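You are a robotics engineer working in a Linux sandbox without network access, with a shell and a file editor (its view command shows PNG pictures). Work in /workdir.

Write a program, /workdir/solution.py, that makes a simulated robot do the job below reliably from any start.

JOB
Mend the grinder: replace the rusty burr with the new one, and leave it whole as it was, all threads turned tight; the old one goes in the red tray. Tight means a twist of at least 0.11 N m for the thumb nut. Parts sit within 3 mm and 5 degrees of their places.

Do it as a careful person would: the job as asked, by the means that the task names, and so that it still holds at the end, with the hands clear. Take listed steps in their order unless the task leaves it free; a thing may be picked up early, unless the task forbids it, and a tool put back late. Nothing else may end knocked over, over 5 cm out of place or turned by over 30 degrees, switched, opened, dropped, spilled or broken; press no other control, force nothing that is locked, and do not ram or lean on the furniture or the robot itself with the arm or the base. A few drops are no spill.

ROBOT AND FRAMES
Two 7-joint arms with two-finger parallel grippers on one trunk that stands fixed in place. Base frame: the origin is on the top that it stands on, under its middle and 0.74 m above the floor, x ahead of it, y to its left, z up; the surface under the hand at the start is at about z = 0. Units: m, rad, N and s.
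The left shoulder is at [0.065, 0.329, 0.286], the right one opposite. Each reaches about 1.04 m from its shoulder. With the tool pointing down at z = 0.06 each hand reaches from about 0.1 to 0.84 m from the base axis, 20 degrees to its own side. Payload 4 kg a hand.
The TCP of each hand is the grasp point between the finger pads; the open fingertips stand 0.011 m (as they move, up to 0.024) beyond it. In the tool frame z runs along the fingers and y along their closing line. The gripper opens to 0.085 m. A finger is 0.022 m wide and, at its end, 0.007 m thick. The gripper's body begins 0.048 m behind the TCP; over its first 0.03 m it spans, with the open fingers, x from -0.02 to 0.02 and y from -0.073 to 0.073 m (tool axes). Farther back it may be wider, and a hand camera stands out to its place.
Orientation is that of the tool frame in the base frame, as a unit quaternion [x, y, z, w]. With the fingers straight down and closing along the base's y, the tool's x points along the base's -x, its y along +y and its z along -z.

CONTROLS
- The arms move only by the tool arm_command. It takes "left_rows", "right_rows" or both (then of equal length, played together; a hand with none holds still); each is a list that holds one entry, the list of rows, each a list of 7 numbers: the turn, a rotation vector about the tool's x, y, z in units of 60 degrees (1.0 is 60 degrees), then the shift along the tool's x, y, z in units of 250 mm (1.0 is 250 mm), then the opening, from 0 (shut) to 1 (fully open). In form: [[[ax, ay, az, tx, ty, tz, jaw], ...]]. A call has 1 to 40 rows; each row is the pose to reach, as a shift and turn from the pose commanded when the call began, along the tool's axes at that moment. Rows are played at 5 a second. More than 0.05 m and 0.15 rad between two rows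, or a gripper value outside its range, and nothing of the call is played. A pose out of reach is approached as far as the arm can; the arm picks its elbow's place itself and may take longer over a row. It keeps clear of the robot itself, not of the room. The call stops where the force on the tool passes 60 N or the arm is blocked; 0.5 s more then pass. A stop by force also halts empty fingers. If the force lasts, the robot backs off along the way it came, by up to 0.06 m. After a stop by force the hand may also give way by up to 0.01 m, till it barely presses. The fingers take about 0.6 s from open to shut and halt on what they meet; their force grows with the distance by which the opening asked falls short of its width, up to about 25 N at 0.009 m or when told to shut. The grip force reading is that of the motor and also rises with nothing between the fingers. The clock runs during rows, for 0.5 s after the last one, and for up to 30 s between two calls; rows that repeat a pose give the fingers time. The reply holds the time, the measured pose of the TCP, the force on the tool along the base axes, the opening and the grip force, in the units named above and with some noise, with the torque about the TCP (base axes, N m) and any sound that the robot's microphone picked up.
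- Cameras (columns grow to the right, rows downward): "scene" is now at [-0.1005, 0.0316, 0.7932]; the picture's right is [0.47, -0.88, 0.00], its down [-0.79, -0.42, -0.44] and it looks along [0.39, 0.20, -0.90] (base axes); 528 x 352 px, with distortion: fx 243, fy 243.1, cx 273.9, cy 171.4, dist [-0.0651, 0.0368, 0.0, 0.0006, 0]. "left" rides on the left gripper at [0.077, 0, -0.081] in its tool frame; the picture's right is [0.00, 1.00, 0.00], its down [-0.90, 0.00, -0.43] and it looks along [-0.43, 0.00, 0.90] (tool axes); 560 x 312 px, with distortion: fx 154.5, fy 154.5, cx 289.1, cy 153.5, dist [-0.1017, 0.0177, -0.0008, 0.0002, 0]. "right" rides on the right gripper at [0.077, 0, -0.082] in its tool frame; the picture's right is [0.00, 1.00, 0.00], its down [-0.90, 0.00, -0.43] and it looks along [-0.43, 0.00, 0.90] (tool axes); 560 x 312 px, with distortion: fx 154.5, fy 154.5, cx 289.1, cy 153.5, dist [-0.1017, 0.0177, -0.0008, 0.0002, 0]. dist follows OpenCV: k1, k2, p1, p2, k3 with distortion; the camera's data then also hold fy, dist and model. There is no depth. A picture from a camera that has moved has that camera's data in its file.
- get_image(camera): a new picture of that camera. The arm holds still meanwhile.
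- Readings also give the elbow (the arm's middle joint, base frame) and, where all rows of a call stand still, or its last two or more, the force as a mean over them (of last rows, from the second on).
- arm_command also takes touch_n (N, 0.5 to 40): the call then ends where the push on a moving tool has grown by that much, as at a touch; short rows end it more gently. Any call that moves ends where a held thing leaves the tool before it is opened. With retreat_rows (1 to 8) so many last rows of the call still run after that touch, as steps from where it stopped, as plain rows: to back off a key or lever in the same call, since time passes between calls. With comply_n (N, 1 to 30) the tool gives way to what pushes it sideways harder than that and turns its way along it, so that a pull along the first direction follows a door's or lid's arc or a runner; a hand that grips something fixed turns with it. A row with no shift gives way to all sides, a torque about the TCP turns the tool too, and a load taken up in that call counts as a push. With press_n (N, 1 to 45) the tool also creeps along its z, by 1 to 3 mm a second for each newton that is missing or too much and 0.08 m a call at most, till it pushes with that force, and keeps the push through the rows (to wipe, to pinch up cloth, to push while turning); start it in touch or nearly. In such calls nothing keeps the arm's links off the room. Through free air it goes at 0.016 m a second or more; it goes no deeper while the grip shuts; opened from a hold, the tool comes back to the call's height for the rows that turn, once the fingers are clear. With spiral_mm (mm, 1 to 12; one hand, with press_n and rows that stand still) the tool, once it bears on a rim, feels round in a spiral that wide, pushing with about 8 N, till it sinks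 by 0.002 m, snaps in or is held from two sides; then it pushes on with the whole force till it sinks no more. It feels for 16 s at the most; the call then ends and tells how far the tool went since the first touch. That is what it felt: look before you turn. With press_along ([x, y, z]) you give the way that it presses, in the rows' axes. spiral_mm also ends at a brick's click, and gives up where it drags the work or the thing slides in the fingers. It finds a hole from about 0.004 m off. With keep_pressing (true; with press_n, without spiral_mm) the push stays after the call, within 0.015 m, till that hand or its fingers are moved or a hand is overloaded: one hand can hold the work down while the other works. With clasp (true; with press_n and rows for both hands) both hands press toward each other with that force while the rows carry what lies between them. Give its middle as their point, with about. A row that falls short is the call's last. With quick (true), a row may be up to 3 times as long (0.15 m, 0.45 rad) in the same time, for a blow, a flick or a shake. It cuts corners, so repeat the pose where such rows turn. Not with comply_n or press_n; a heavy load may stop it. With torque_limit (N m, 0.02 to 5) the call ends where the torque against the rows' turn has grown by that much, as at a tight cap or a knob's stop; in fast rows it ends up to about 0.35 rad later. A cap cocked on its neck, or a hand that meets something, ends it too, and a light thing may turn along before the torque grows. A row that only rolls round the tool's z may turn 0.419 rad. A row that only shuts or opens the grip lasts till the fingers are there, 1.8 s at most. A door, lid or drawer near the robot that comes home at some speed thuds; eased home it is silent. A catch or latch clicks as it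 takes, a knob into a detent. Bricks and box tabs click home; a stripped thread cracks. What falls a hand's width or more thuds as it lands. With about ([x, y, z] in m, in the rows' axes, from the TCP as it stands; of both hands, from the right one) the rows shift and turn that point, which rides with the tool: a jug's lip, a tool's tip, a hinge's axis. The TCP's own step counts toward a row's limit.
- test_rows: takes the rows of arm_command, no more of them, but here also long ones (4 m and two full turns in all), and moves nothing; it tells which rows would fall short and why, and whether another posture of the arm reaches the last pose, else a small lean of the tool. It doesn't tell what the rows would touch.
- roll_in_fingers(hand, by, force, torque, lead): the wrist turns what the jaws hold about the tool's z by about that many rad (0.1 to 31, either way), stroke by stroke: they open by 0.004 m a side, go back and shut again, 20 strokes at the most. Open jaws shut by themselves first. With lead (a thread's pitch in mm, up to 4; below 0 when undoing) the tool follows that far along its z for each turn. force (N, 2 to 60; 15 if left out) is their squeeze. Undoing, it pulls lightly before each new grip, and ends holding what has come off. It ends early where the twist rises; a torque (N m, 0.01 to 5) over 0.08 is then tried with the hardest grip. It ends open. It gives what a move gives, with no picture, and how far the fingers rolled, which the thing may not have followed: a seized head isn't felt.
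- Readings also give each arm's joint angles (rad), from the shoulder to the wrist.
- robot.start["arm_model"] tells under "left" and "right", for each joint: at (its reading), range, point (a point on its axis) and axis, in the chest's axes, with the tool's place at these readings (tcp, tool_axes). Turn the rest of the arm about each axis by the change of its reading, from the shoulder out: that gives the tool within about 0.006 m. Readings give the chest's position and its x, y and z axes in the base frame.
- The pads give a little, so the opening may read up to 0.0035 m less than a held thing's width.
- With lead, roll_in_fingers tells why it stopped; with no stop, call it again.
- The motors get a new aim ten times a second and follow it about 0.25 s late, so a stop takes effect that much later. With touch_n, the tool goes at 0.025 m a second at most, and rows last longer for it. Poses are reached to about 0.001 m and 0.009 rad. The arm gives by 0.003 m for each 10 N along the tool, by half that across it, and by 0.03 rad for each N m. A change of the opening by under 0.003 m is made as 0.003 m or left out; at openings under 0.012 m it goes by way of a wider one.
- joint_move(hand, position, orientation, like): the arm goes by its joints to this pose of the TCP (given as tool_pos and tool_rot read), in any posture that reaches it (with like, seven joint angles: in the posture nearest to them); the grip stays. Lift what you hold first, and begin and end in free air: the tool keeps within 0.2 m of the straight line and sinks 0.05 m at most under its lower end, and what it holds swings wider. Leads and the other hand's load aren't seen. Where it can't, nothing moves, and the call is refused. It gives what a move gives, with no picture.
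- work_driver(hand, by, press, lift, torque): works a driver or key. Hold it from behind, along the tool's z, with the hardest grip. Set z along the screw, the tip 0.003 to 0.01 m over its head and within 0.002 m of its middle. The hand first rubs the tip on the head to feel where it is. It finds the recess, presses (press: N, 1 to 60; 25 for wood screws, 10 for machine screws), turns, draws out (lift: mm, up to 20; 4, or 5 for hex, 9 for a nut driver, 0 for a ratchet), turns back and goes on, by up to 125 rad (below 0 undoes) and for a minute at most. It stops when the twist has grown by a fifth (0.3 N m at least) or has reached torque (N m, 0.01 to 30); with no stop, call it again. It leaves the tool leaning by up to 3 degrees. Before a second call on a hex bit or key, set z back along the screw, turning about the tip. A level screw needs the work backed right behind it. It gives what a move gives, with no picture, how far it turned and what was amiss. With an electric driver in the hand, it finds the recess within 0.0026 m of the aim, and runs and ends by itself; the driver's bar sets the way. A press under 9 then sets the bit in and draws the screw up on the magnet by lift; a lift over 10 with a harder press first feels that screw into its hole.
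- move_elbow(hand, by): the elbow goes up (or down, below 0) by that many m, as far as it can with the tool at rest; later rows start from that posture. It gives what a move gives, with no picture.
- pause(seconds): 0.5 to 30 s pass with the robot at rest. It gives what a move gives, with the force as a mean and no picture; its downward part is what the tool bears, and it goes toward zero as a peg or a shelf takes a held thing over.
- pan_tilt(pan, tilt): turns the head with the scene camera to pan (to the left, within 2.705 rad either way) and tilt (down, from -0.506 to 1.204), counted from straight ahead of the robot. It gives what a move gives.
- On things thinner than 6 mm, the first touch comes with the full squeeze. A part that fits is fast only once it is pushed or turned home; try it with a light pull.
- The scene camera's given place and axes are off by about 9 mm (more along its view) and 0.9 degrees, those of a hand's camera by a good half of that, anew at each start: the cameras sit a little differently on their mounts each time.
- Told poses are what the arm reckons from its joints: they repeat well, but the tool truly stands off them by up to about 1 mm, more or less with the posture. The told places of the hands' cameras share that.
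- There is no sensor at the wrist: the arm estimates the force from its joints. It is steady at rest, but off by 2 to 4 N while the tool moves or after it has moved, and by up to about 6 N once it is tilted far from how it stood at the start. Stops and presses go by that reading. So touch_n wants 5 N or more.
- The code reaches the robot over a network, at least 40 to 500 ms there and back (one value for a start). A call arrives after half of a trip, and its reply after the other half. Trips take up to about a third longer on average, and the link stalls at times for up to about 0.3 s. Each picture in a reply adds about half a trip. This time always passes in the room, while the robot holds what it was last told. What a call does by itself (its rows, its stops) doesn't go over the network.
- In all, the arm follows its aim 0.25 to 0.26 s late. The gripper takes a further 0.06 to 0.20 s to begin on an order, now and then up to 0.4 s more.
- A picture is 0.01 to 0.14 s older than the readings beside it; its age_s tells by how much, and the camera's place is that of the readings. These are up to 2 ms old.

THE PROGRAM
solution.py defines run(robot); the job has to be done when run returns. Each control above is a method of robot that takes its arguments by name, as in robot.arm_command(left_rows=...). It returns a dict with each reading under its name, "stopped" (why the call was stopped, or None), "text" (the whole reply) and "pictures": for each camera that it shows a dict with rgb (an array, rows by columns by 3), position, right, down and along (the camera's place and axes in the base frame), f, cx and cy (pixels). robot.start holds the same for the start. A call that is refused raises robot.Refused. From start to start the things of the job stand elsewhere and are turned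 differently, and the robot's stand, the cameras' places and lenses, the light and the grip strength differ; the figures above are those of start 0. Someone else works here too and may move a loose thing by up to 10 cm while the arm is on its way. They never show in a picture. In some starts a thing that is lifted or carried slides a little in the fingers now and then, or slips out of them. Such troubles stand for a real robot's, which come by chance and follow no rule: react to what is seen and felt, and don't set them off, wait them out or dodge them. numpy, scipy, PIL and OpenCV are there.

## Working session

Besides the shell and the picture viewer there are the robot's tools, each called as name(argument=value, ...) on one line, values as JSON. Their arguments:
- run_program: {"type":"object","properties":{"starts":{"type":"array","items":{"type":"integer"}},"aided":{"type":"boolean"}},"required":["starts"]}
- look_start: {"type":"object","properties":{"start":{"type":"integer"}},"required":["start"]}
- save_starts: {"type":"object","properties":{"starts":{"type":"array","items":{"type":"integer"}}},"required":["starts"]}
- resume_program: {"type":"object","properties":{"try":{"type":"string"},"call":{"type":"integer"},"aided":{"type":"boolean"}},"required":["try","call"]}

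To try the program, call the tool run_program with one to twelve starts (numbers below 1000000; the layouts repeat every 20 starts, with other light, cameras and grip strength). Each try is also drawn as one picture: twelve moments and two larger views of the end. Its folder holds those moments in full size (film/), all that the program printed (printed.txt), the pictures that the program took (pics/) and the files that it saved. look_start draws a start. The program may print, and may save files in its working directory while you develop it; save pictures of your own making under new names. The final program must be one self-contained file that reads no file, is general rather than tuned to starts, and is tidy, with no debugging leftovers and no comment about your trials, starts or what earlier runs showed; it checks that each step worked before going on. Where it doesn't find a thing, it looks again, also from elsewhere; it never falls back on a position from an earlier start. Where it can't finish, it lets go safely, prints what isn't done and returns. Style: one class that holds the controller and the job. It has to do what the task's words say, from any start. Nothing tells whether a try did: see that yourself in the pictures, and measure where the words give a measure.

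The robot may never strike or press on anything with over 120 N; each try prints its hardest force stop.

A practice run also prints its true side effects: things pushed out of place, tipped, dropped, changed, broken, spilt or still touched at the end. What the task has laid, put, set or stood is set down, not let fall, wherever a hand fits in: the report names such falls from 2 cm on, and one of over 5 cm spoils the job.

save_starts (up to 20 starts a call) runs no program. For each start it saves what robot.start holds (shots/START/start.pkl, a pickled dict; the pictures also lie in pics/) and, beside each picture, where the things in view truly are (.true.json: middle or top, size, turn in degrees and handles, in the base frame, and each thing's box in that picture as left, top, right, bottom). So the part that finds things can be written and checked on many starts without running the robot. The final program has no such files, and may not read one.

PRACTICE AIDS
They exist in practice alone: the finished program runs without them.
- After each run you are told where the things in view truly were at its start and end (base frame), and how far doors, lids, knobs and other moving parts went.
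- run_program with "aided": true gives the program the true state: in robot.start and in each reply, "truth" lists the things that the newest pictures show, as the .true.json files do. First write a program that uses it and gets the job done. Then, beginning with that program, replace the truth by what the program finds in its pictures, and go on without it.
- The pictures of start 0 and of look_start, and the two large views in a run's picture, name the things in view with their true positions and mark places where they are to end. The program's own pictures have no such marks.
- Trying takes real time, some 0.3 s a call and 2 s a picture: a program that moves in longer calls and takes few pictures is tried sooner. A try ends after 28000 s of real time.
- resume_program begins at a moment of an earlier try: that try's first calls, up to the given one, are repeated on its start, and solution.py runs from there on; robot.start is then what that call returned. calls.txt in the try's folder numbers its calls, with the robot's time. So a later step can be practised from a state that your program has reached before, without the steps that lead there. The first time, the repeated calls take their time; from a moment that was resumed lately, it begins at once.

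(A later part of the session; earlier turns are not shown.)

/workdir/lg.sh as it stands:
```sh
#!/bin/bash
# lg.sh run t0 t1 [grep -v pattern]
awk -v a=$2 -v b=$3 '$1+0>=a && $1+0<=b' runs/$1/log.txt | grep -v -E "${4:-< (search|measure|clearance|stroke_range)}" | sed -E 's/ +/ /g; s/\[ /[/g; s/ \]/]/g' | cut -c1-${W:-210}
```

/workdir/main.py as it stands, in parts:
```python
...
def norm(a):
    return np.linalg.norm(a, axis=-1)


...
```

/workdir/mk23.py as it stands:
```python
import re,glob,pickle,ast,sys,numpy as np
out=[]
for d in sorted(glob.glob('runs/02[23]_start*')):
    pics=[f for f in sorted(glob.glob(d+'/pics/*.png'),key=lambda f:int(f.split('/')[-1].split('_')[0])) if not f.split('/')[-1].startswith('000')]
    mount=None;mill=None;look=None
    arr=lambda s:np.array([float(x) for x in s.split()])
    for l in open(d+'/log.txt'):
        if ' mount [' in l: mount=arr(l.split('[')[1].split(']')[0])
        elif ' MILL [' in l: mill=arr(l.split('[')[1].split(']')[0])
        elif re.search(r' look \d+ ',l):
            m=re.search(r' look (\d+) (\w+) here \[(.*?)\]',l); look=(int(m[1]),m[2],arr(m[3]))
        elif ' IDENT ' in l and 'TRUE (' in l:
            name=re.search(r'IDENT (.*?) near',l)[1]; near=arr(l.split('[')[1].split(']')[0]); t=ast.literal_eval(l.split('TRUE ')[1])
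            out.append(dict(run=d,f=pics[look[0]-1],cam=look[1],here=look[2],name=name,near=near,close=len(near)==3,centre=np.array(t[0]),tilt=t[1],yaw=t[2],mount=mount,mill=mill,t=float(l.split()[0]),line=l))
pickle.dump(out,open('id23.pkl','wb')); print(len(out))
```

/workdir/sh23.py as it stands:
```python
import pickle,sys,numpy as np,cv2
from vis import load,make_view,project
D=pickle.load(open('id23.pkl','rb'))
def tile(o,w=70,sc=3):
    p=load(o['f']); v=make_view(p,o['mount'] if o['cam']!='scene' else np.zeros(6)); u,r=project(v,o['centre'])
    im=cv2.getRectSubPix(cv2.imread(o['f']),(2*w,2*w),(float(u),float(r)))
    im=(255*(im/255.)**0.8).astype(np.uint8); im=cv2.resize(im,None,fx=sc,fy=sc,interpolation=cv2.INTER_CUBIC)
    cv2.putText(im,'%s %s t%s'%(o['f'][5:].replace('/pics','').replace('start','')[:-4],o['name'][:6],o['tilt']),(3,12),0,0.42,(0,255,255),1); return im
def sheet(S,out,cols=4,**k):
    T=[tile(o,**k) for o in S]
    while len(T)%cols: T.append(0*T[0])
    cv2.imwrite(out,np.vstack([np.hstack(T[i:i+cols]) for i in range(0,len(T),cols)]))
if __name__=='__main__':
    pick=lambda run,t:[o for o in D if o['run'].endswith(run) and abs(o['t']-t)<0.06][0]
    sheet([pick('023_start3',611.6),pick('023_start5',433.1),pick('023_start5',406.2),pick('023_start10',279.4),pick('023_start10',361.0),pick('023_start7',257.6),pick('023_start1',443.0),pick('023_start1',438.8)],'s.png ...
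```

```bash
cd /workdir; W=260 ./lg.sh 024_start12 186 256 | grep -v -E "look_down|IDENT" | sed 's/ q \[[^]]*\]//' | head -64
```

```text
 191.3 @ [0.1733 0.1512 0.063 6.4403 -0.4363] ok F [-1.4 3.1 0.] gap 0.0468 
 191.3 < lower -0.0002
 192.9 @ [0.1795 0.1527 0.0487 6.4385 -0.4374] NO F [-0.8 1.6 0.6] gap 0.0468 goal [0.1896 0.154 0.0269 6.4403 -0.4363] stopped in row 1 (right hand): the force on the tool changed by as much as was asked; the commanded 
 194.1 @ [0.1803 0.1536 0.0484 6.4398 -0.4398] NO F [0.8 3. 0.6] gap 0.0468 goal [0.1896 0.154 0.0269 6.4403 -0.4363] stopped in row 1 (right hand): the force on the tool changed by as much as was asked; the commanded po
 194.1 < lower 0.0215
 194.1 < seize False
 196.5 @ [0.1733 0.1524 0.2201 6.4403 -0.4363] ok F [-1.3 0.9 -0.1] gap 0.0468 
 196.5 > hunt (thumb nut) 
 198.7 @ [0.2582 0.1175 0.2605 5.6291 0.] ok F [-0.6 1.6 0.6] gap 0.0468 
 198.7 look 10 right here [0.2582 0.1175 0.2605 5.6291 0.] joints [0.67 0.61 -0.85 1.37 0.46 1.37 0.96]
 201.5 @ [0.2255 0.0967 0.1093 5.2566 0.] ok F [0.8 1.2 0.] gap 0.0468 
 201.5 look 11 right here [0.2255 0.0967 0.1093 5.2566 0.] joints [0.78 0.7 -0.66 1.72 0.52 0.92 0.46]
 201.5 HUNT thumb nut [0.208 0.157 4.817] 0.0 tilt 90 true ([0.198, 0.155, 0.014], 90)
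 201.5 > set_right (thumb nut) 
 201.5 PINCH 10 10.6 [0.1899 0.1551 0.0269 6.3879 -0.4363] lean 0.79 w 0.026
 205.4 @ [0.1723 0.1541 0.2196 6.3879 -0.4363] ok F [0.2 0.8 0.7] gap 0.0468 
 205.4 > seize (thumb nut, [0.1731 0.1533 0.0632 6.3879 -0.4363], [0.1899 0.1551 0.0269 6.3879 -0.4363]) 
 212.2 @ [0.1736 0.1514 0.0625 6.3879 -0.4363] ok F [-1.2 2.6 1.9] gap 0.0468 
 212.2 < lower -0.0007
 214.4 @ [0.1902 0.1553 0.0281 6.3879 -0.4363] ok F [-0.1 4.1 1.8] gap 0.0468 
 214.4 < lower 0.0012
 220.0 @ [0.1897 0.1558 0.0298 6.3879 -0.4363] ok F [-1.5 1.9 1.8] gap 0.0300 
 220.0 < seize True
 222.6 @ [0.1735 0.1545 0.2181 6.3879 -0.4363] ok F [-0.4 2.7 -2.9] gap 0.0296 
 222.6 < free_spot ([0.38 0.19 5.7688], 5.7688)
 228.2 @ [0.3887 0.1845 0.0994 5.7688 0.7854] ok F [0.4 3. -2.7] gap 0.0296 
 228.2 > set_down (thumb nut, [0.38 0.19 5.7688], 0.0000, 5.7688) 
 229.3 @ [0.3908 0.1841 0.065 5.7688 0.7854] ok F [-0.3 -0.3 -3.5] gap 0.0289 
 231.6 @ [0.3893 0.1835 0.0323 5.7733 0.7835] NO F [0.7 0.4 1.3] gap 0.0293 goal [0.3893 0.1847 0.0165 5.7688 0.7854] stopped in row 2 (right hand): the force on the tool changed by as much as was asked; the commanded pos
 232.8 @ [0.3901 0.1844 0.0322 5.7738 0.7864] NO F [1.1 -0.9 0.1] gap 0.0293 goal [0.3893 0.1847 0.0165 5.7688 0.7854] stopped in row 1 (right hand): the force on the tool changed by as much as was asked; the commanded po
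 232.8 < lower 0.0157
 232.8 < land 0.0117
 234.7 @ [0.389 0.1838 0.0312 5.7738 0.7864] ok F [-0.6 -1.1 -1.2] gap 0.0464 
 235.9 @ [0.3891 0.1838 0.1001 5.7738 0.7864] ok F [-0.2 1. -1.5] gap 0.0464 
 235.9 > hunt (thumb nut) 
 235.9 unpoised at 0 of 13 [0.3891 0.1838 0.1384 5.7738 0.7864] 0.9
 235.9 > swing_to ([0.4086 0.1317 0.26 5.1688 0.]) 
 238.2 @ [0.3889 0.1861 0.2534 5.7738 0.7864] ok F [0.8 0.7 -3.] gap 0.0464 
 241.7 < joint_move True
 241.7 @ [0.4083 0.1312 0.2599 5.1688 0.] ok F [-0.5 3.2 -0.4] gap 0.0464 
 242.5 @ [0.4088 0.1325 0.2595 5.1688 0.] ok F [-0.5 1.5 -0.2] gap 0.0464 
 242.5 look 12 right here [0.4088 0.1325 0.2595 5.1688 0.] joints [0.92 0.69 0. 1.01 0. 1.44 1.11]
 245.7 @ [0.3884 0.1171 0.1108 4.754 0.] ok F [-0.9 2.3 0.7] gap 0.0464 
 245.7 look 13 right here [0.3884 0.1171 0.1108 4.754 0.] joints [0.98 0.76 0.09 1.38 -0.07 1. 0.73]
 245.7 HUNT thumb nut [0.386 0.183 0.] 0.0 tilt 0 true ([0.387, 0.183, 0.01], 0)
 245.7 > take_upright (thumb nut) 
 245.7 > locate_part (thumb nut) 
 249.6 @ [0.4052 0.1083 0.103 4.9537 0.] ok F [-0.6 1.5 0.] gap 0.0382 
 249.6 look 14 right here [0.4052 0.1083 0.103 4.9537 0.] joints [0.92 0.78 0.04 1.37 -0.04 1. 0.94]
 249.6 PART thumb nut 4.953702432011591 [0.3868 0.1828 0.] err mm [-0.2 -0.2] tilt 0 deg -46.0
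 251.3 @ [0.3864 0.183 0.1014 4.9537 0.] ok F [0.3 1.8 0.5] gap 0.0382 
 251.3 > seize (thumb nut, [0.3868 0.1828 0.042 4.9537 0.], [0.3868 0.1828 0.027 4.9537 0.]) 
 254.6 @ [0.3875 0.1829 0.0472 4.9534 0.0016] NO F [1. 2.1 0.9] gap 0.0382 goal [0.3868 0.1828 0.042 4.9537 0.] stopped in row 2 (right hand): the force on the tool changed by as much as was asked; the commanded pose now l
 254.6 < lower 0.0052
 254.6 < seize False
```

View /workdir/runs/024_start12/film.png

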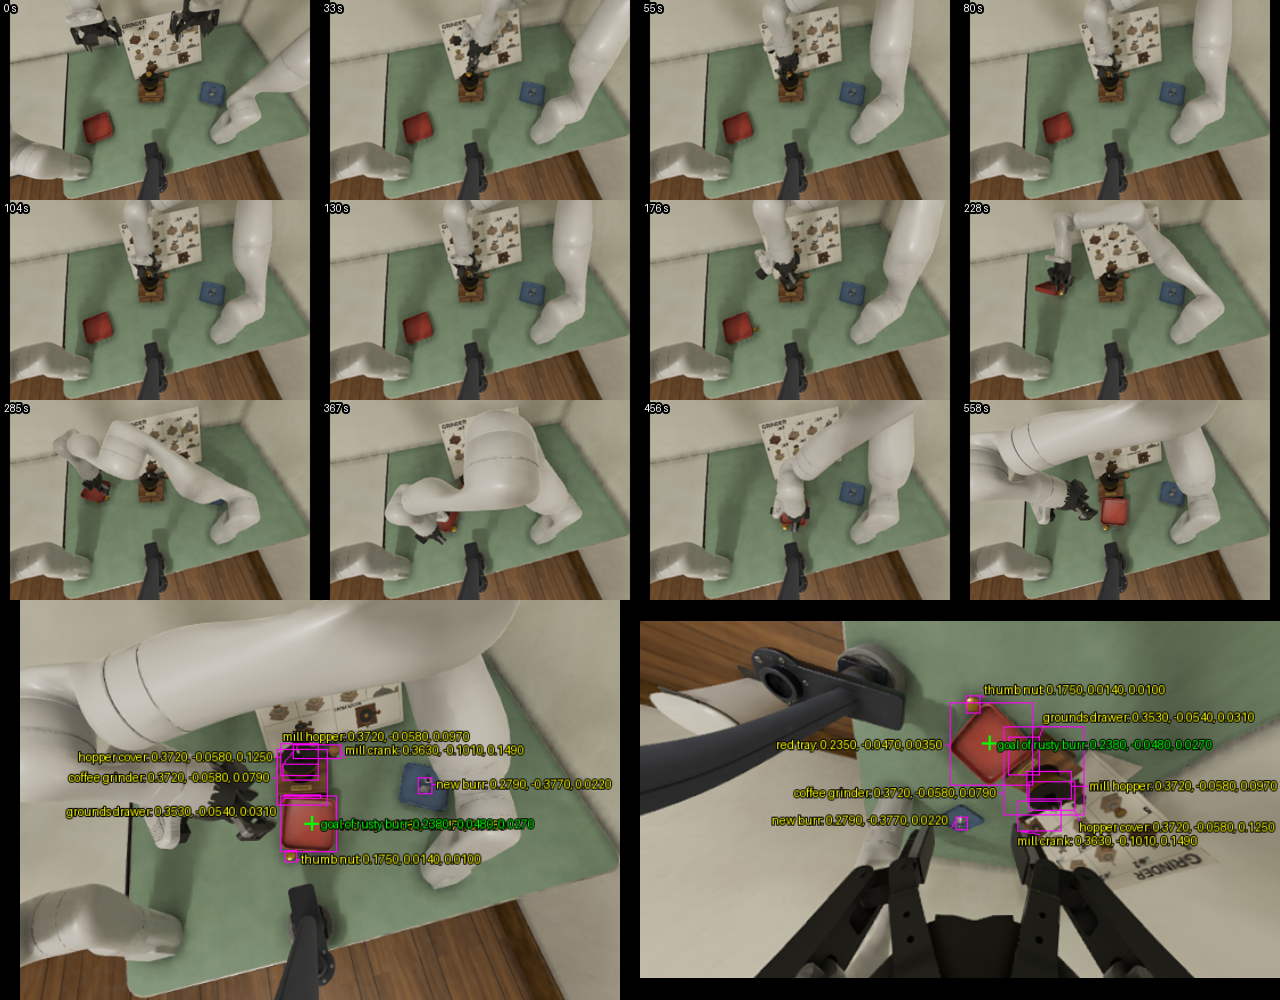

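```bash
cd /workdir; sed -i "s/runs\/02\[23\]_start/runs\/02[2-9]_start/" mk23.py; python3 mk23.py; python3 - <<'E'
from sh23 import *
S=[o for o in D if o['name']=='ring burr' and np.linalg.norm(o['near'][:2]-o['centre'][:2])<0.1 and (o['tilt'] or o['run'][-2:] in ('10','t7')) and o['run'].startswith('runs/024')]
for o in S: print(o['run'],o['t'],o['close'],o['tilt'],o['line'].split('] ',1)[1][:110])
sheet(S[:12],'s.png',w=36,sc=5)
E
grep -h -E "IDENT ring" runs/024_start13/log.txt | sed -E 's/ +/ /g' | cut -c1-170 | head; for d in runs/0[012]*_start*; do [ -f $d/log.txt ] && grep -h " MILL \[" $d/log.txt | sed -E 's/.*MILL \[ *//' | awk -v d=$d 'NR>1{dx=$1-x;dy=$2-y; if(dx*dx+dy*dy>0.0004) print d, NR, x,y,$1,$2} {x=$1;y=$2}'; done
```

```text
847
runs/024_start10 627.5 False 0 0.83 [0.413 0.138 0.   ] z0.000 t0 ; 0.44 [0.259 0.217 1.99 ] z0.000 t90 ; 0.30 [ 0.608 -0.111  2.723] z0.000 
runs/024_start10 630.6 True 0 0.88 [0.414 0.138 0.   ] z0.000 t0 ; 0.05 [0.411 0.13  2.932] z0.000 t90 ; 0.00 [0.49  0.151 0.   ] z0.000 t0 
runs/024_start11 675.4 False 180 0.32 [ 0.488 -0.266  3.089] z0.000 t90 ; 0.32 [ 0.125 -0.114  2.199] z0.062 t90 ; 0.30 [ 0.086 -0.084  2.251] 
runs/024_start11 684.1 True 180 0.50 [ 0.297 -0.186  0.   ] z0.000 t0 ; 0.05 [ 0.294 -0.174  1.204] z0.000 t90 TRUE ([0.294, -0.185, 0.012], 1
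runs/024_start13 492.6 False 90 0.50 [0.108 0.119 2.513] z0.000 t90 ; 0.40 [0.002 0.025 2.461] z0.000 t90 ; 0.31 [-0.107  0.136  1.623] z0.000
runs/024_start13 521.3 True 90 0.26 [0.108 0.128 0.   ] z0.000 t0 ; 0.07 [0.125 0.135 5.445] z0.000 t90 TRUE ([0.112, 0.131, 0.026], 90, -48.
runs/024_start13 521.3 False 90 0.51 [0.175 0.202 0.419] z0.000 t90 ; 0.42 [-0.162 -0.074  3.613] z0.000 t90 ; 0.41 [0.017 0.003 3.875] z0.000
runs/024_start13 527.4 True 90 0.36 [0.097 0.148 0.838] z0.000 t90 ; 0.33 [0.104 0.121 0.   ] z0.000 t0 TRUE ([0.112, 0.131, 0.026], 90, -48.
runs/024_start13 553.5 False 90 0.57 [0.099 0.12  2.304] z0.000 t90 ; 0.34 [ 0.318 -0.11   5.027] z0.000 t90 ; 0.29 [ 0.422 -0.009  2.775] z0.
runs/024_start13 558.6 True 90 0.29 [0.106 0.128 0.   ] z0.000 t0 ; 0.07 [0.101 0.122 2.304] z0.000 t90 TRUE ([0.112, 0.131, 0.026], 90, -48.
runs/024_start7 510.4 False 0 0.87 [0.528 0.316 0.   ] z0.000 t0 ; 0.43 [0.553 0.331 5.236] z0.000 t90 ; 0.35 [0.224 0.582 1.885] z0.000 t90
runs/024_start7 514.0 True 0 0.88 [0.528 0.316 0.   ] z0.000 t0 ; 0.05 [0.522 0.31  2.566] z0.000 t90 TRUE ([0.53, 0.315, 0.012], 0, -92.0,
 492.6 IDENT ring burr near [0.057 0.179] 0.50 [0.108 0.119 2.513] z0.000 t90 ; 0.40 [0.002 0.025 2.461] z0.000 t90 ; 0.31 [-0.107 0.136 1.623] z0.000 t90 TRUE ([0.112, 0
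 495.7 IDENT ring burr near [0.23 0.279] 0.54 [0.217 0.36 1.204] z0.000 t90 ; 0.44 [0.105 0.12 2.251] z0.000 t90 ; 0.33 [0.1 0.123 0. ] z0.000 t0 TRUE ([0.112, 0.131, 0.0
 499.1 IDENT ring burr near [0.238 0.352 0.025] TRUE ([0.112, 0.131, 0.026], 90, -48.0, [-0.009, 0.06])
 502.2 IDENT ring burr near [0.057 0.379] 0.42 [0.252 0.342 4.294] z0.004 t90 ; 0.29 [0.278 0.569 0. ] z0.000 t0 ; 0.28 [-0.099 0.26 1.466] z0.000 t90 TRUE ([0.112, 0.131
 504.8 IDENT ring burr near [-0.116 0.279] 0.37 [-0.327 -0.032 2.566] z0.000 t90 ; 0.35 [-0.321 -0.018 0. ] z0.000 t0 ; 0.29 [-0.126 0.22 0.105] z0.000 t90 TRUE ([0.112, 
 509.6 IDENT ring burr near [-0.116 0.079] 0.50 [-0.017 0.013 3.299] z0.000 t90 ; 0.35 [-0.298 -0.094 2.723] z0.000 t90 ; 0.32 [-0.291 -0.082 0. ] z0.000 t0 TRUE ([0.112,
 513.9 IDENT ring burr near [ 0.057 -0.021] 0.39 [-0.193 0.021 1.885] z0.000 t90 ; 0.38 [-0.018 0.045 2.094] z0.000 t90 ; 0.37 [-0.093 0.049 0.314] z0.000 t90 TRUE ([0.11
 517.6 IDENT ring burr near [0.23 0.079] 0.53 [0.108 0.118 2.409] z0.000 t90 ; 0.34 [-0.002 0.013 3.037] z0.000 t90 ; 0.33 [-0.013 -0.054 3.089] z0.000 t90 TRUE ([0.112, 
 521.3 IDENT ring burr near [0.123 0.135 0.025] 0.26 [0.108 0.128 0. ] z0.000 t0 ; 0.07 [0.125 0.135 5.445] z0.000 t90 TRUE ([0.112, 0.131, 0.026], 90, -48.0, [-0.009, 0.
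 521.3 IDENT ring burr near [0.057 0.179] 0.51 [0.175 0.202 0.419] z0.000 t90 ; 0.42 [-0.162 -0.074 3.613] z0.000 t90 ; 0.41 [0.017 0.003 3.875] z0.000 t90 TRUE ([0.112, 
```

View /workdir/s.png

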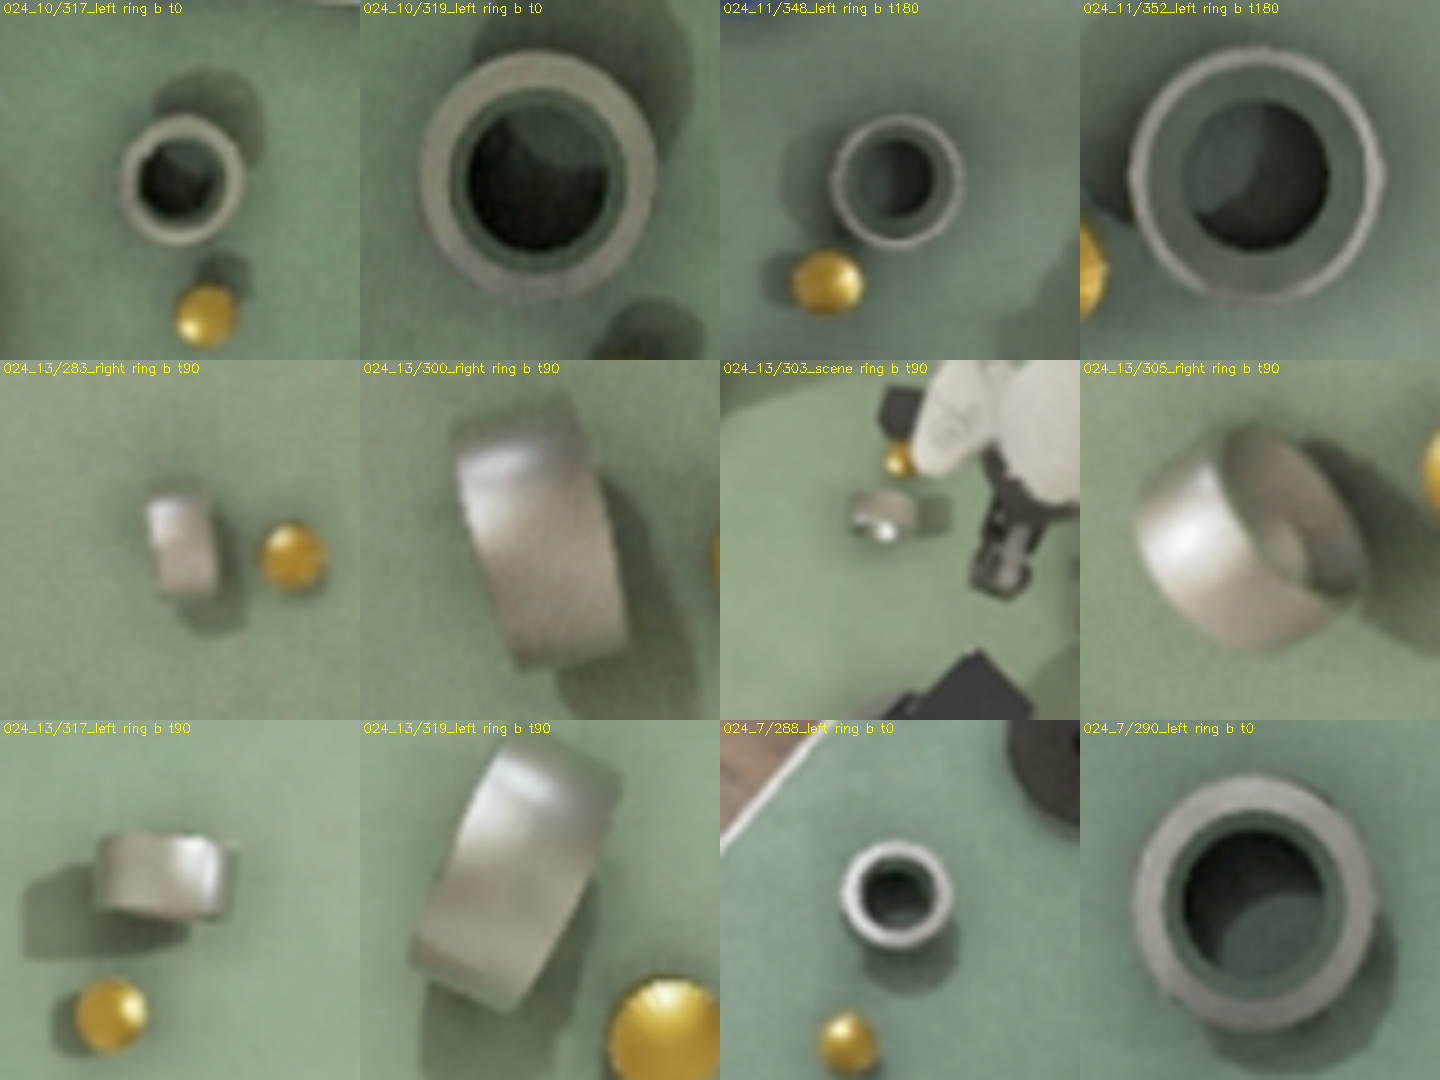

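```bash
cd /workdir && wc -l main.py && sed -n 1,380p main.py
```

```text
1497 main.py
"""Mends a hand coffee grinder: takes it apart, swaps the cone burr and builds it up again.

A thing's pose is (x, y, yaw). A loose part also has z, the height of what it lies on, and a tilt
about its own x, which is None while unknown; a part on the spindle has no pose.
A stance of the hand is (x, y, z, yaw, lean): the TCP, the heading of the side that faces away
from the hand's camera, and how far the hand leans that way.
"""
import contextlib
import itertools
import math
from types import SimpleNamespace as Record

import cv2
import numpy as np
from numpy.lib.stride_tricks import sliding_window_view
from scipy import ndimage, optimize
from scipy.spatial.transform import Rotation

UP = np.array([0.0, 0.0, 1.0])


def heading(angle):
    """Level unit vectors."""
    return np.stack([np.cos(angle), np.sin(angle), np.zeros(np.shape(angle))], -1)


def wrap(angle, period=math.tau):
    return (angle + period / 2) % period - period / 2


def dot(a, b):
    return np.sum(a * b, -1)


def norm(a):
    return np.linalg.norm(a, axis=-1)


def rotation(vector):
    return Rotation.from_rotvec(vector).as_matrix()


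def rise(height):
    """An upward step of a stance."""
    return np.array([0.0, 0.0, height, 0.0, 0.0])


def at_height(stance, z):
    return np.r_[stance[:2], z, stance[3:]]


def tool_axes(stance):
    yaw, lean = stance[..., 3], stance[..., 4:]
    y = heading(yaw + math.pi / 2)
    z = -np.sin(lean) * heading(yaw) - np.cos(lean) * UP
    return np.stack([np.cross(y, z), y, z], -1)


def circle(radius, z, count=24, x=0.0, gap=0.0):
    """Points with outward normals, less an opening toward +x; a negative radius faces inward."""
    normals = heading(gap + (np.arange(count) + 0.5) * (math.tau - 2 * gap) / count)
    return radius * normals + [x, 0.0, z], normals


def sides(half_width, z, along, headings):
    """Points with outward normals on straight edges that face the given headings."""
    angles = np.repeat(headings, len(along))
    shifts = np.tile(along, len(headings))[:, None] * heading(angles + math.pi / 2)
    return half_width * heading(angles) + shifts + z * UP, heading(angles)


def corners(half_width, z, count):
    """The edges of a square near its corners."""
    along = np.linspace(0.034, 0.058, count)
    return sides(half_width, z, np.r_[-along, along], np.arange(4) * math.pi / 2)


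def shank(half_width, z, count):
    """The two edges of the crank's arm."""
    points, normals = sides(half_width, z, np.linspace(-0.022, 0.022, count),
                            [math.pi / 2, -math.pi / 2])
    return points + [0.042, 0.0, 0.0], normals


def turned(*profile, x=0.0):
    """Points on a convex body of revolution, from pairs of radius and height in mm."""
    return np.concatenate([circle(radius / 1000, z / 1000, 20, x)[0] for radius, z in profile])


# Colour classes. A palette row holds log R/G, log B/G and log brightness, less the table's.
TABLE, PALE, WOOD, RED, BLUE, BRASS, BLACK, UNSEEN = range(8)
PALETTE = np.float32([
    (TABLE, 0, 0, 0), (TABLE, 0.02, -0.03, -0.7), (TABLE, 0.04, 0.02, 0.3),
    (PALE, 0.22, 0.08, 0.45), (PALE, 0.22, 0.06, -0.25), (BLACK, 0.25, 0, -1.35),
    (WOOD, 0.58, -0.25, -0.6), (WOOD, 0.5, -0.2, -0.1), (RED, 1.05, 0, -0.6),
    (BLUE, -0.06, 0.42, -0.4), (BRASS, 0.45, -0.8, -0.1), (BRASS, 0.36, -0.5, 0.3)])
GROUND, GREY, RUST = (TABLE, BLUE, RED), (PALE, BLACK), (WOOD, RED)

# Colour channels that fall from the inside of an outline to its outside.
REDDER, YELLOWER, GREYER, BRIGHTER = np.float32(
    [(1, -1, 0), (1, 0, -1), (0.6, -1, 0.4), (0.7, 0.3, 0)])


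def other_than(*kinds):
    return [kind for kind in range(UNSEEN) if kind not in kinds]


# A thing is searched by its marks (where which colours show) and measured by its outlines.
MILL_MARKS = [(circle(0.005, 0.163), [BRASS]), (circle(0.033, 0.12), GREY),
              (circle(0.058, 0.03), [WOOD]), (circle(0.14, 0.03), GROUND)]
BOX_MARKS = [(corners(0.059, 0.062, 5), [WOOD]), (corners(0.067, 0.062, 5), other_than(WOOD))]
BOX_OUTLINE = (corners(0.063, 0.062, 18), REDDER)
MILL_OUTLINES = [BOX_OUTLINE, (circle(0.0455, 0.122, 140), -YELLOWER),
                 (circle(0.0133, 0.164, 70), YELLOWER)]
TRAY_MARKS = {colour: [(circle(0.056, 0.01), [colour]), (circle(0.035, 0.005), [colour]),
                       (circle(0.098, 0.01), [TABLE])] for colour in (RED, BLUE)}
RIM_MARKS = [(corners(0.061, 0.025, 5), RUST), (corners(0.069, 0.025, 5), other_than(RED))]

# Parts, top down. seat: height of the foot when built in. hold, ahead, aside, lean: the grip,
# from the foot's middle. The low parts are taken with a lean so that the palm clears the spindle.
# A fallen part is known by its solids (colours and convex pieces) at one of its tilts, in degrees.
# A pinch on it has a point (x, z), a width and the angles to its axis from which the fingers can
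# come. It falls back on its foot once tipped up to the tilt "settle".
PART = dict(ahead=0.0, aside=0.0, lean=0.0, middle=0.0, play=0.003, tilts=[0], settle=15, upturned=None)
BURR = dict(seat=0.062, radius=0.021, hold=0.05, opening=0.034, width=0.0179, ahead=0.006,
            lean=math.radians(30), tilts=[0, 109], pinches=[(0, 0.032, 0.018, 0, 140)], settle=39)
CONE, STEM = turned((20.5, 0), (20.5, 2), (9, 22)), turned((9, 22), (9, 36))
FUNNEL, COLLAR = turned((28, 12), (45, 39), (45, 45)), turned((28, 0), (28, 12))
ARM = np.array(list(itertools.product((0.01, 0.091), (-0.0065, 0.0065), (0.001, 0.004))))
PARTS = [
    dict(name="thumb nut", seat=0.148, radius=0.014, hold=0.027, opening=0.038, width=0.0265,
         marks=[(circle(0.0105, 0.016), [BRASS]), (circle(0.004, 0.019), [BRASS, PALE]),
                (circle(0.0175, 0.014), other_than(BRASS))],
         outlines=[(circle(0.0133, 0.016, 70), YELLOWER)],
         solids=[([BRASS], turned((13.5, 5.5), (13.5, 16), (7, 19)), turned((9, 0), (9, 5)))],
         tilts=[0, 90], pinches=[(0, 0.0115, 0.0265, 0, 210)], settle=20),
    dict(name="crank", seat=0.136, radius=0.056, hold=0.026, opening=0.04, width=0.0232,
         middle=0.0425, play=0.0016,
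         marks=[(circle(0.009, 0.012), GREY), (shank(0.003, 0.01, 8), GREY),
                (circle(0.008, 0.024, x=0.084), RUST), (shank(0.011, 0.01, 8), GROUND),
                (circle(0.016, 0.012, gap=1.0), GROUND)],
         outlines=[(circle(0.012, 0.012, 70, gap=1.0), GREYER), (shank(0.007, 0.01, 20), GREYER),
                   (circle(0.013, 0.022, 40, x=0.084), REDDER)],
         solids=[([WOOD], turned((6, 12), (12, 19), (12, 29), (8, 34), x=0.084),
                  turned((5, 4), (6, 12), x=0.084)), (GREY, turned((12, 0), (12, 11)), ARM)],
         tilts=[0, 74, -74, 147, -147, 180], pinches=[(0.084, 0.025, 0.024, 0, 140)]),
    dict(name="cover", seat=0.113, radius=0.046, hold=0.036, opening=0.04, width=0.0237,
         marks=[(circle(0.042, 0.009), GREY), (circle(0.022, 0.009), GREY),
                (circle(0.05, 0.009), other_than(*GREY))],
         outlines=[(circle(0.0455, 0.009, 140), GREYER)],
         solids=[(GREY, turned((41, 0), (45.5, 6), (45.5, 9)), turned((12, 9), (12, 23)))],
         pinches=[(0, 0.022, 0.024, 0, 30)]),
    dict(name="hopper", seat=0.074, radius=0.046, hold=0.0615, opening=0.018, width=0.0045,
         aside=0.0432,
         marks=[(circle(0.042, 0.045), [BRASS, WOOD]), (circle(0.03, 0.03), [BRASS]),
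                (circle(0.05, 0.045), other_than(BRASS))],
         outlines=[(circle(0.045, 0.045, 140), YELLOWER)],
         solids=[([BRASS, WOOD], FUNNEL, COLLAR)], tilts=[0, 68, 180],
         upturned=[([BRASS, WOOD], COLLAR), ([], FUNNEL), ([], turned((22, -1)))],
         pinches=[(0.0432, 0.048, 0.005, 0, 70), (-0.0432, 0.048, 0.005, 0, 70), (0, 0.001, 0.056, 80, 210)]),
    dict(name="ring burr", seat=0.062, radius=0.026, hold=0.037, opening=0.066, width=0.0509,
         ahead=0.004, lean=math.radians(30),
         marks=[(circle(0.0225, 0.023), [PALE]), (circle(0.03, 0.023), other_than(PALE)),
                (circle(0.011, 0.023), other_than(PALE))],
         outlines=[(circle(0.0255, 0.023, 100), GREYER), (circle(-0.0195, 0.023, 80), BRIGHTER)],
         solids=[([PALE], turned((25.5, 23))), ([], turned((25.5, 0), (25.5, 23))),
                 ([], turned((19.5, 24)))],
         tilts=[0, 90], pinches=[(0, 0.0115, 0.051, 0, 210)], settle=30),
    dict(BURR, name="rusty burr",
         marks=[(circle(0.016, 0.005), RUST), (circle(0.011, 0.015), RUST),
                (circle(0.025, 0.005), other_than(*RUST))],
         outlines=[(circle(0.0205, 0.002, 80), REDDER)],
         solids=[([WOOD], CONE, STEM)]),
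    dict(BURR, name="new burr",
         marks=[(circle(0.0072, 0.036), [PALE]), (circle(0.002, 0.036), other_than(PALE)),
                (circle(0.028, 0.004), GROUND)],
         outlines=[(circle(0.009, 0.036, 50), BRIGHTER), (circle(-0.0053, 0.036, 30), BRIGHTER)],
         solids=[([PALE], STEM), ([], CONE), ([], turned((20.5, 0))), ([], turned((5.3, 36)))])]

OTHER = {"left": "right", "right": "left"}
JAW_SPAN = 0.085
FINGERTIP = 0.0235     # how far the nearly shut fingers stand beyond the TCP
LEANS = (-0.65, 0.85)  # between these the hand and its camera stay off the table
TRAY_FLOOR, BOX_TOP, COVER_TOP = 0.004, 0.062, 0.122
OVER_MILL = 0.19       # a foot at this height clears the whole grinder
OVER_TABLE = 0.075     # and at this one all that lies on the table
OVER_LEAFLET = 0.3
SPINDLE_TOP = 0.159
PITCH = 0.001
MOST_TURNS = 12
ROLL_STEP = 0.25
MARGIN = 30            # pixels round a picture, for drawings that jut out of it
AWKWARD = 10           # the effort beyond which a stance is out of the question
LIKELY = 0.52          # the score beyond which a patch is taken for a part
TIGHT = 0.25           # N m
MAP_CELL, MAP_CORNER, MAP_SHAPE = 0.01, np.array([-0.3, -0.95]), (150, 190)
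MAST = [(0.0, 0.0, 0.065, 0.12), (-0.02, 0.0, 0.035, 0.35), (-0.07, 0.0, 0.05, 1.0)]
# Balls (x, y, z, radius) that wrap the hand, in the tool frame.
HAND_BALLS = np.array([
    (0, 0.025, 0, 0.018), (0, -0.025, 0, 0.018), (0, 0.045, -0.055, 0.03),
    (0, -0.045, -0.055, 0.03), (0.07, 0.025, -0.1, 0.035), (0.07, -0.025, -0.1, 0.035),
    (0, 0, -0.12, 0.045), (0, 0, -0.2, 0.05), (0, 0, -0.3, 0.055)])


class GrinderMender:
    """Finds the things, drives one arm and does the job. A part that is lost raises LookupError."""

    def __init__(self, robot):
        self.robot = robot
        self.reading = robot.start
        self.arms = {hand: self.read_arm(hand) for hand in OTHER}
        self.mounts = {camera: np.zeros(6) for camera in ("scene", "left", "right")}
        self.parts = [Record(**{**PART, **part}, pose=None, z=part["seat"], tilt=0.0, off=0.0, turn=0.0,
                             hull=np.vstack([piece for solid in part["solids"] for piece in solid[1:]]))
                      for part in PARTS]
        self.nut, self.crank, self.cover, self.hopper, self.ring, self.rusty, self.new = self.parts
        self.hand = self.shoulder = self.held = self.here = self.axes = self.mill = self.nut_top = None
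        self.opening = JAW_SPAN
        self.views, self.trays, self.blocked, self.misses = [], {}, [], []
        self.free = self.to_leaflet = self.to_wall = None

    # ------------------------------------------------------------------ seeing

    def develop(self, camera, picture):
        """Makes a view of a picture: its colour classes and the camera's corrected place."""
        rgb = picture["rgb"].astype(np.float32)
        soft = cv2.GaussianBlur(rgb, (0, 0), 0.7) + 3
        tone = np.log(np.dstack([soft[..., ::2] / soft[..., 1:2], soft.mean(2)]))
        green = (tone[..., :2].max(2) < -0.02) & (tone[..., :2].mean(2) < -0.12) & (tone[..., 2] > 3.6)
        if green.any():
            tone -= np.median(tone[green], 0)
        apart = (tone[:, :, None] - PALETTE[:, 1:]) * np.float32([1, 1, 0.35])
        kinds = PALETTE[dot(apart, apart).argmin(2), 0].astype(np.uint8)
        view = Record(camera=camera, picture=picture, rgb=rgb, kinds=kinds, reading=self.reading)
        self.remount(view, self.mounts[camera])
        return view

    def look(self, camera=None):
        camera = camera or self.hand
        return self.develop(camera, self.robot.get_image(camera=camera)["pictures"][camera])

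    @staticmethod
    def remount(view, mount):
        """Shifts and turns a view's camera in its own axes."""
        told = np.array([view.picture[key] for key in ("right", "down", "along")], float)
        view.eye = view.picture["position"] + mount[:3] @ told
        view.axes = rotation(mount[3:]) @ told

    @staticmethod
    def project(view, points):
        """Rows and columns at which points show."""
        lens = view.picture
        seen = (points - view.eye) @ view.axes.T
        x, y = (seen[..., k] / np.maximum(seen[..., 2], 1e-3) for k in (0, 1))
        k1, k2, p1, p2, k3 = lens["dist"]
        r2 = x * x + y * y
        scale = 1 + r2 * (k1 + r2 * (k2 + r2 * k3))
        column = lens["cx"] + lens["f"] * (x * scale + 2 * p1 * x * y + p2 * (r2 + 2 * x * x))
        row = lens["cy"] + lens["fy"] * (y * scale + p1 * (r2 + 2 * y * y) + 2 * p2 * x * y)
        return np.where((r2 < 7) & (seen[..., 2] > 0.01), [row, column], -9.0)

    def sample(self, view, image, points, outside=0.0):
        return ndimage.map_coordinates(image.astype(np.float32), self.project(view, points),
                                       order=1, cval=outside)

    @staticmethod
    def placed(shape, pose, z=0.0):
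        turn = rotation(pose[2] * UP)
        return shape[0] @ turn.T + [pose[0], pose[1], z], shape[1] @ turn.T

    def share(self, view, mark, pose, z=0.0):
        """How much of a mark shows its colours."""
        return self.sample(view, np.isin(view.kinds, mark[1]), self.placed(mark[0], pose, z)[0]).mean()

    def search(self, view, marks, near, z=0.0, span=0.15, step=0.0015, turns=(0.0,)):
        """The pose within a span at which the marks fit best, and how well (0 to 1)."""
        size = 2 * round(span / step) + 1
        layers = []
        for (points, _), kinds in marks:
            rim = int(norm(points[:, :2]).max() / step) + 1
            ticks = (np.arange(size + 2 * rim) - size // 2 - rim) * step
            grid = np.meshgrid(near[0] + ticks, near[1] + ticks, z + points[0, 2], indexing="ij")
            layer = self.sample(view, np.isin(view.kinds, kinds), np.concatenate(grid, 2))
            layers.append((points, rim, cv2.GaussianBlur(layer, (0, 0), 0.8)))
        ticks = (np.arange(size) - size // 2) * step
        nearness = 1 - 0.05 * np.hypot(*np.meshgrid(ticks, ticks)) / span
        best = (np.array(near, float), 0.0)
        for yaw in near[2] + np.asarray(turns):
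            score = 1.0
            for points, rim, layer in layers:
                cells = np.rint((points @ rotation(yaw * UP).T)[:, :2] / step).astype(int) + rim
                hits = sum(layer[i:i + size, j:j + size] for i, j in cells)
                score = score * (0.02 + hits / len(cells))
            score = score ** (1 / len(layers)) * nearness
            i, j = np.unravel_index(score.argmax(), score.shape)
            if score[i, j] > best[1]:
                best = (np.array([near[0] + ticks[i], near[1] + ticks[j], yaw]), score[i, j])
        return best

    def edges(self, view, outline, pose, z, reach):
        """Finds an outline's edge within some pixels along each of its normals."""
        points, normals = self.placed(outline[0], pose, z)
        pixel = norm(points.mean(0) - view.eye) / view.picture["f"]
        steps = np.arange(-int(3 * reach) - 6, int(3 * reach) + 7) * pixel / 3
        probes = points[:, None] + steps[:, None] * normals[:, None]
        profile = self.sample(view, view.rgb @ outline[1], probes, np.nan)
        fall = np.nan_to_num(-3 * ndimage.gaussian_filter1d(profile, 2.0, axis=1, order=1))[:, 5:-5]
        peak = fall[:, 1:-1].argmax(1) + 1
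        a, b, c = (fall[np.arange(len(fall)), peak + k] for k in (-1, 0, 1))
        found = (b > a) & (b >= c) & (b > 0)
        shift = steps[5 + peak] + found * pixel / 6 * (a - c) / np.minimum(a - 2 * b + c, -1e-6)
        weight = found * np.minimum(b / max(np.percentile(b, 60), 2), 1) ** 2
        return Record(points=points, normals=normals, shift=shift, weight=weight, pixel=pixel)

    def measure(self, view, outlines, pose, z=0.0, reaches=(3, 2, 1.5)):
        """Lays outlines on their edges: the pose, each one's growth and the share that fits."""
        pose = np.array(pose, float)
        for reach in reaches:
            slopes, shifts, weights = [], [], []
            for k, outline in enumerate(outlines):
                edge = self.edges(view, outline, pose, z, reach)
                slope = np.zeros((len(edge.points), 3 + len(outlines)))
                slope[:, :2] = edge.normals[:, :2]
                slope[:, 2] = np.cross(edge.points - [*pose[:2], 0], edge.normals)[:, 2]
                slope[:, 3 + k] = 1
                slopes.append(slope / edge.pixel)
                shifts.append(edge.shift / edge.pixel)
                weights.append(edge.weight)
            slope, shift, weight = map(np.concatenate, (slopes, shifts, weights))
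            prior = np.diag([1e4, 1e4, 10] + [3e5] * len(outlines))
            change = np.zeros(len(prior))
            for scatter in (2, 1, 0.6, 0.4, 0.4):
                trust = weight / (1 + ((shift - slope @ change) / scatter) ** 2) ** 2
                change = np.linalg.solve((slope.T * trust) @ slope + prior, slope.T @ (trust * shift))
            pose += change[:3]
        return pose, change[3:], np.mean((np.abs(shift - slope @ change) < 0.6) & (weight > 0.1))

    def solve_mount(self, views, poses):
        """Fits the hand camera's mount to views of the whole grinder; tells the misfit in pixels."""
        rays = []
        for view, pose in zip(views, poses):
            for k, outline in enumerate(MILL_OUTLINES):
                own = self.measure(view, [outline], pose)[0]
                edge = self.edges(view, outline, own, 0.0, 1.5)
                seen = edge.points + edge.shift[:, None] * edge.normals - view.eye
                rays.append((view, k, seen @ view.axes.T, np.sqrt(edge.weight) / edge.pixel))

        def misfits(x):
            terms = [x[:3] / 0.01, x[3:6] / 0.02, x[9:] / 0.0005]
            for view, k, seen, weight in rays:
                self.remount(view, x[:6])
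                (points, normals), ray = MILL_OUTLINES[k][0], seen @ view.axes
                hit = view.eye + ray * ((points[:, 2] - view.eye[2]) / ray[:, 2])[:, None]
                hit = (hit - [x[6], x[7], 0]) @ rotation(x[8] * UP)
                off = norm(hit[:, :2]) - norm(points[:, :2]) if k else dot(hit - points, normals)
                terms.append((off - x[9 + k]) * weight)
            return np.concatenate(terms)

        guess = np.r_[self.mounts[self.hand], poses[-1], np.zeros(len(MILL_OUTLINES))]
        fit = optimize.least_squares(misfits, guess, loss="soft_l1", f_scale=0.3, x_scale=0.001)
        return fit.x[:6], fit.x[6:9], np.percentile(np.abs(fit.fun), 75)

    def without_robot(self, view):
        """A view's colour classes, less the fingers and the arms."""
        kinds = view.kinds.copy()
        if view.camera != "scene":
            kinds[int(view.picture["cy"]) + 15:] = UNSEEN
        for hand, arm in self.arms.items():
            tcp, axes = self.tool_pose(hand, view.reading)
            joints = [arm.shoulder * [1, 1, 0], arm.shoulder, view.reading[f"{hand}_elbow"]]
            if hand != view.camera:
                joints += [tcp - arm.lengths[2] * axes[:, 2], tcp]
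            points = np.concatenate([np.linspace(a, b, 15) for a, b in zip(joints, joints[1:])])
            for point, (row, column) in zip(points, self.project(view, points).T):
                if row != -9:
                    size = 0.08 * view.picture["f"] / ((point - view.eye) @ view.axes[2])
                    cv2.circle(kinds, (int(column), int(row)), int(size), UNSEEN, -1)
        return kinds

    def paint_over(self, view, kinds, points):
```

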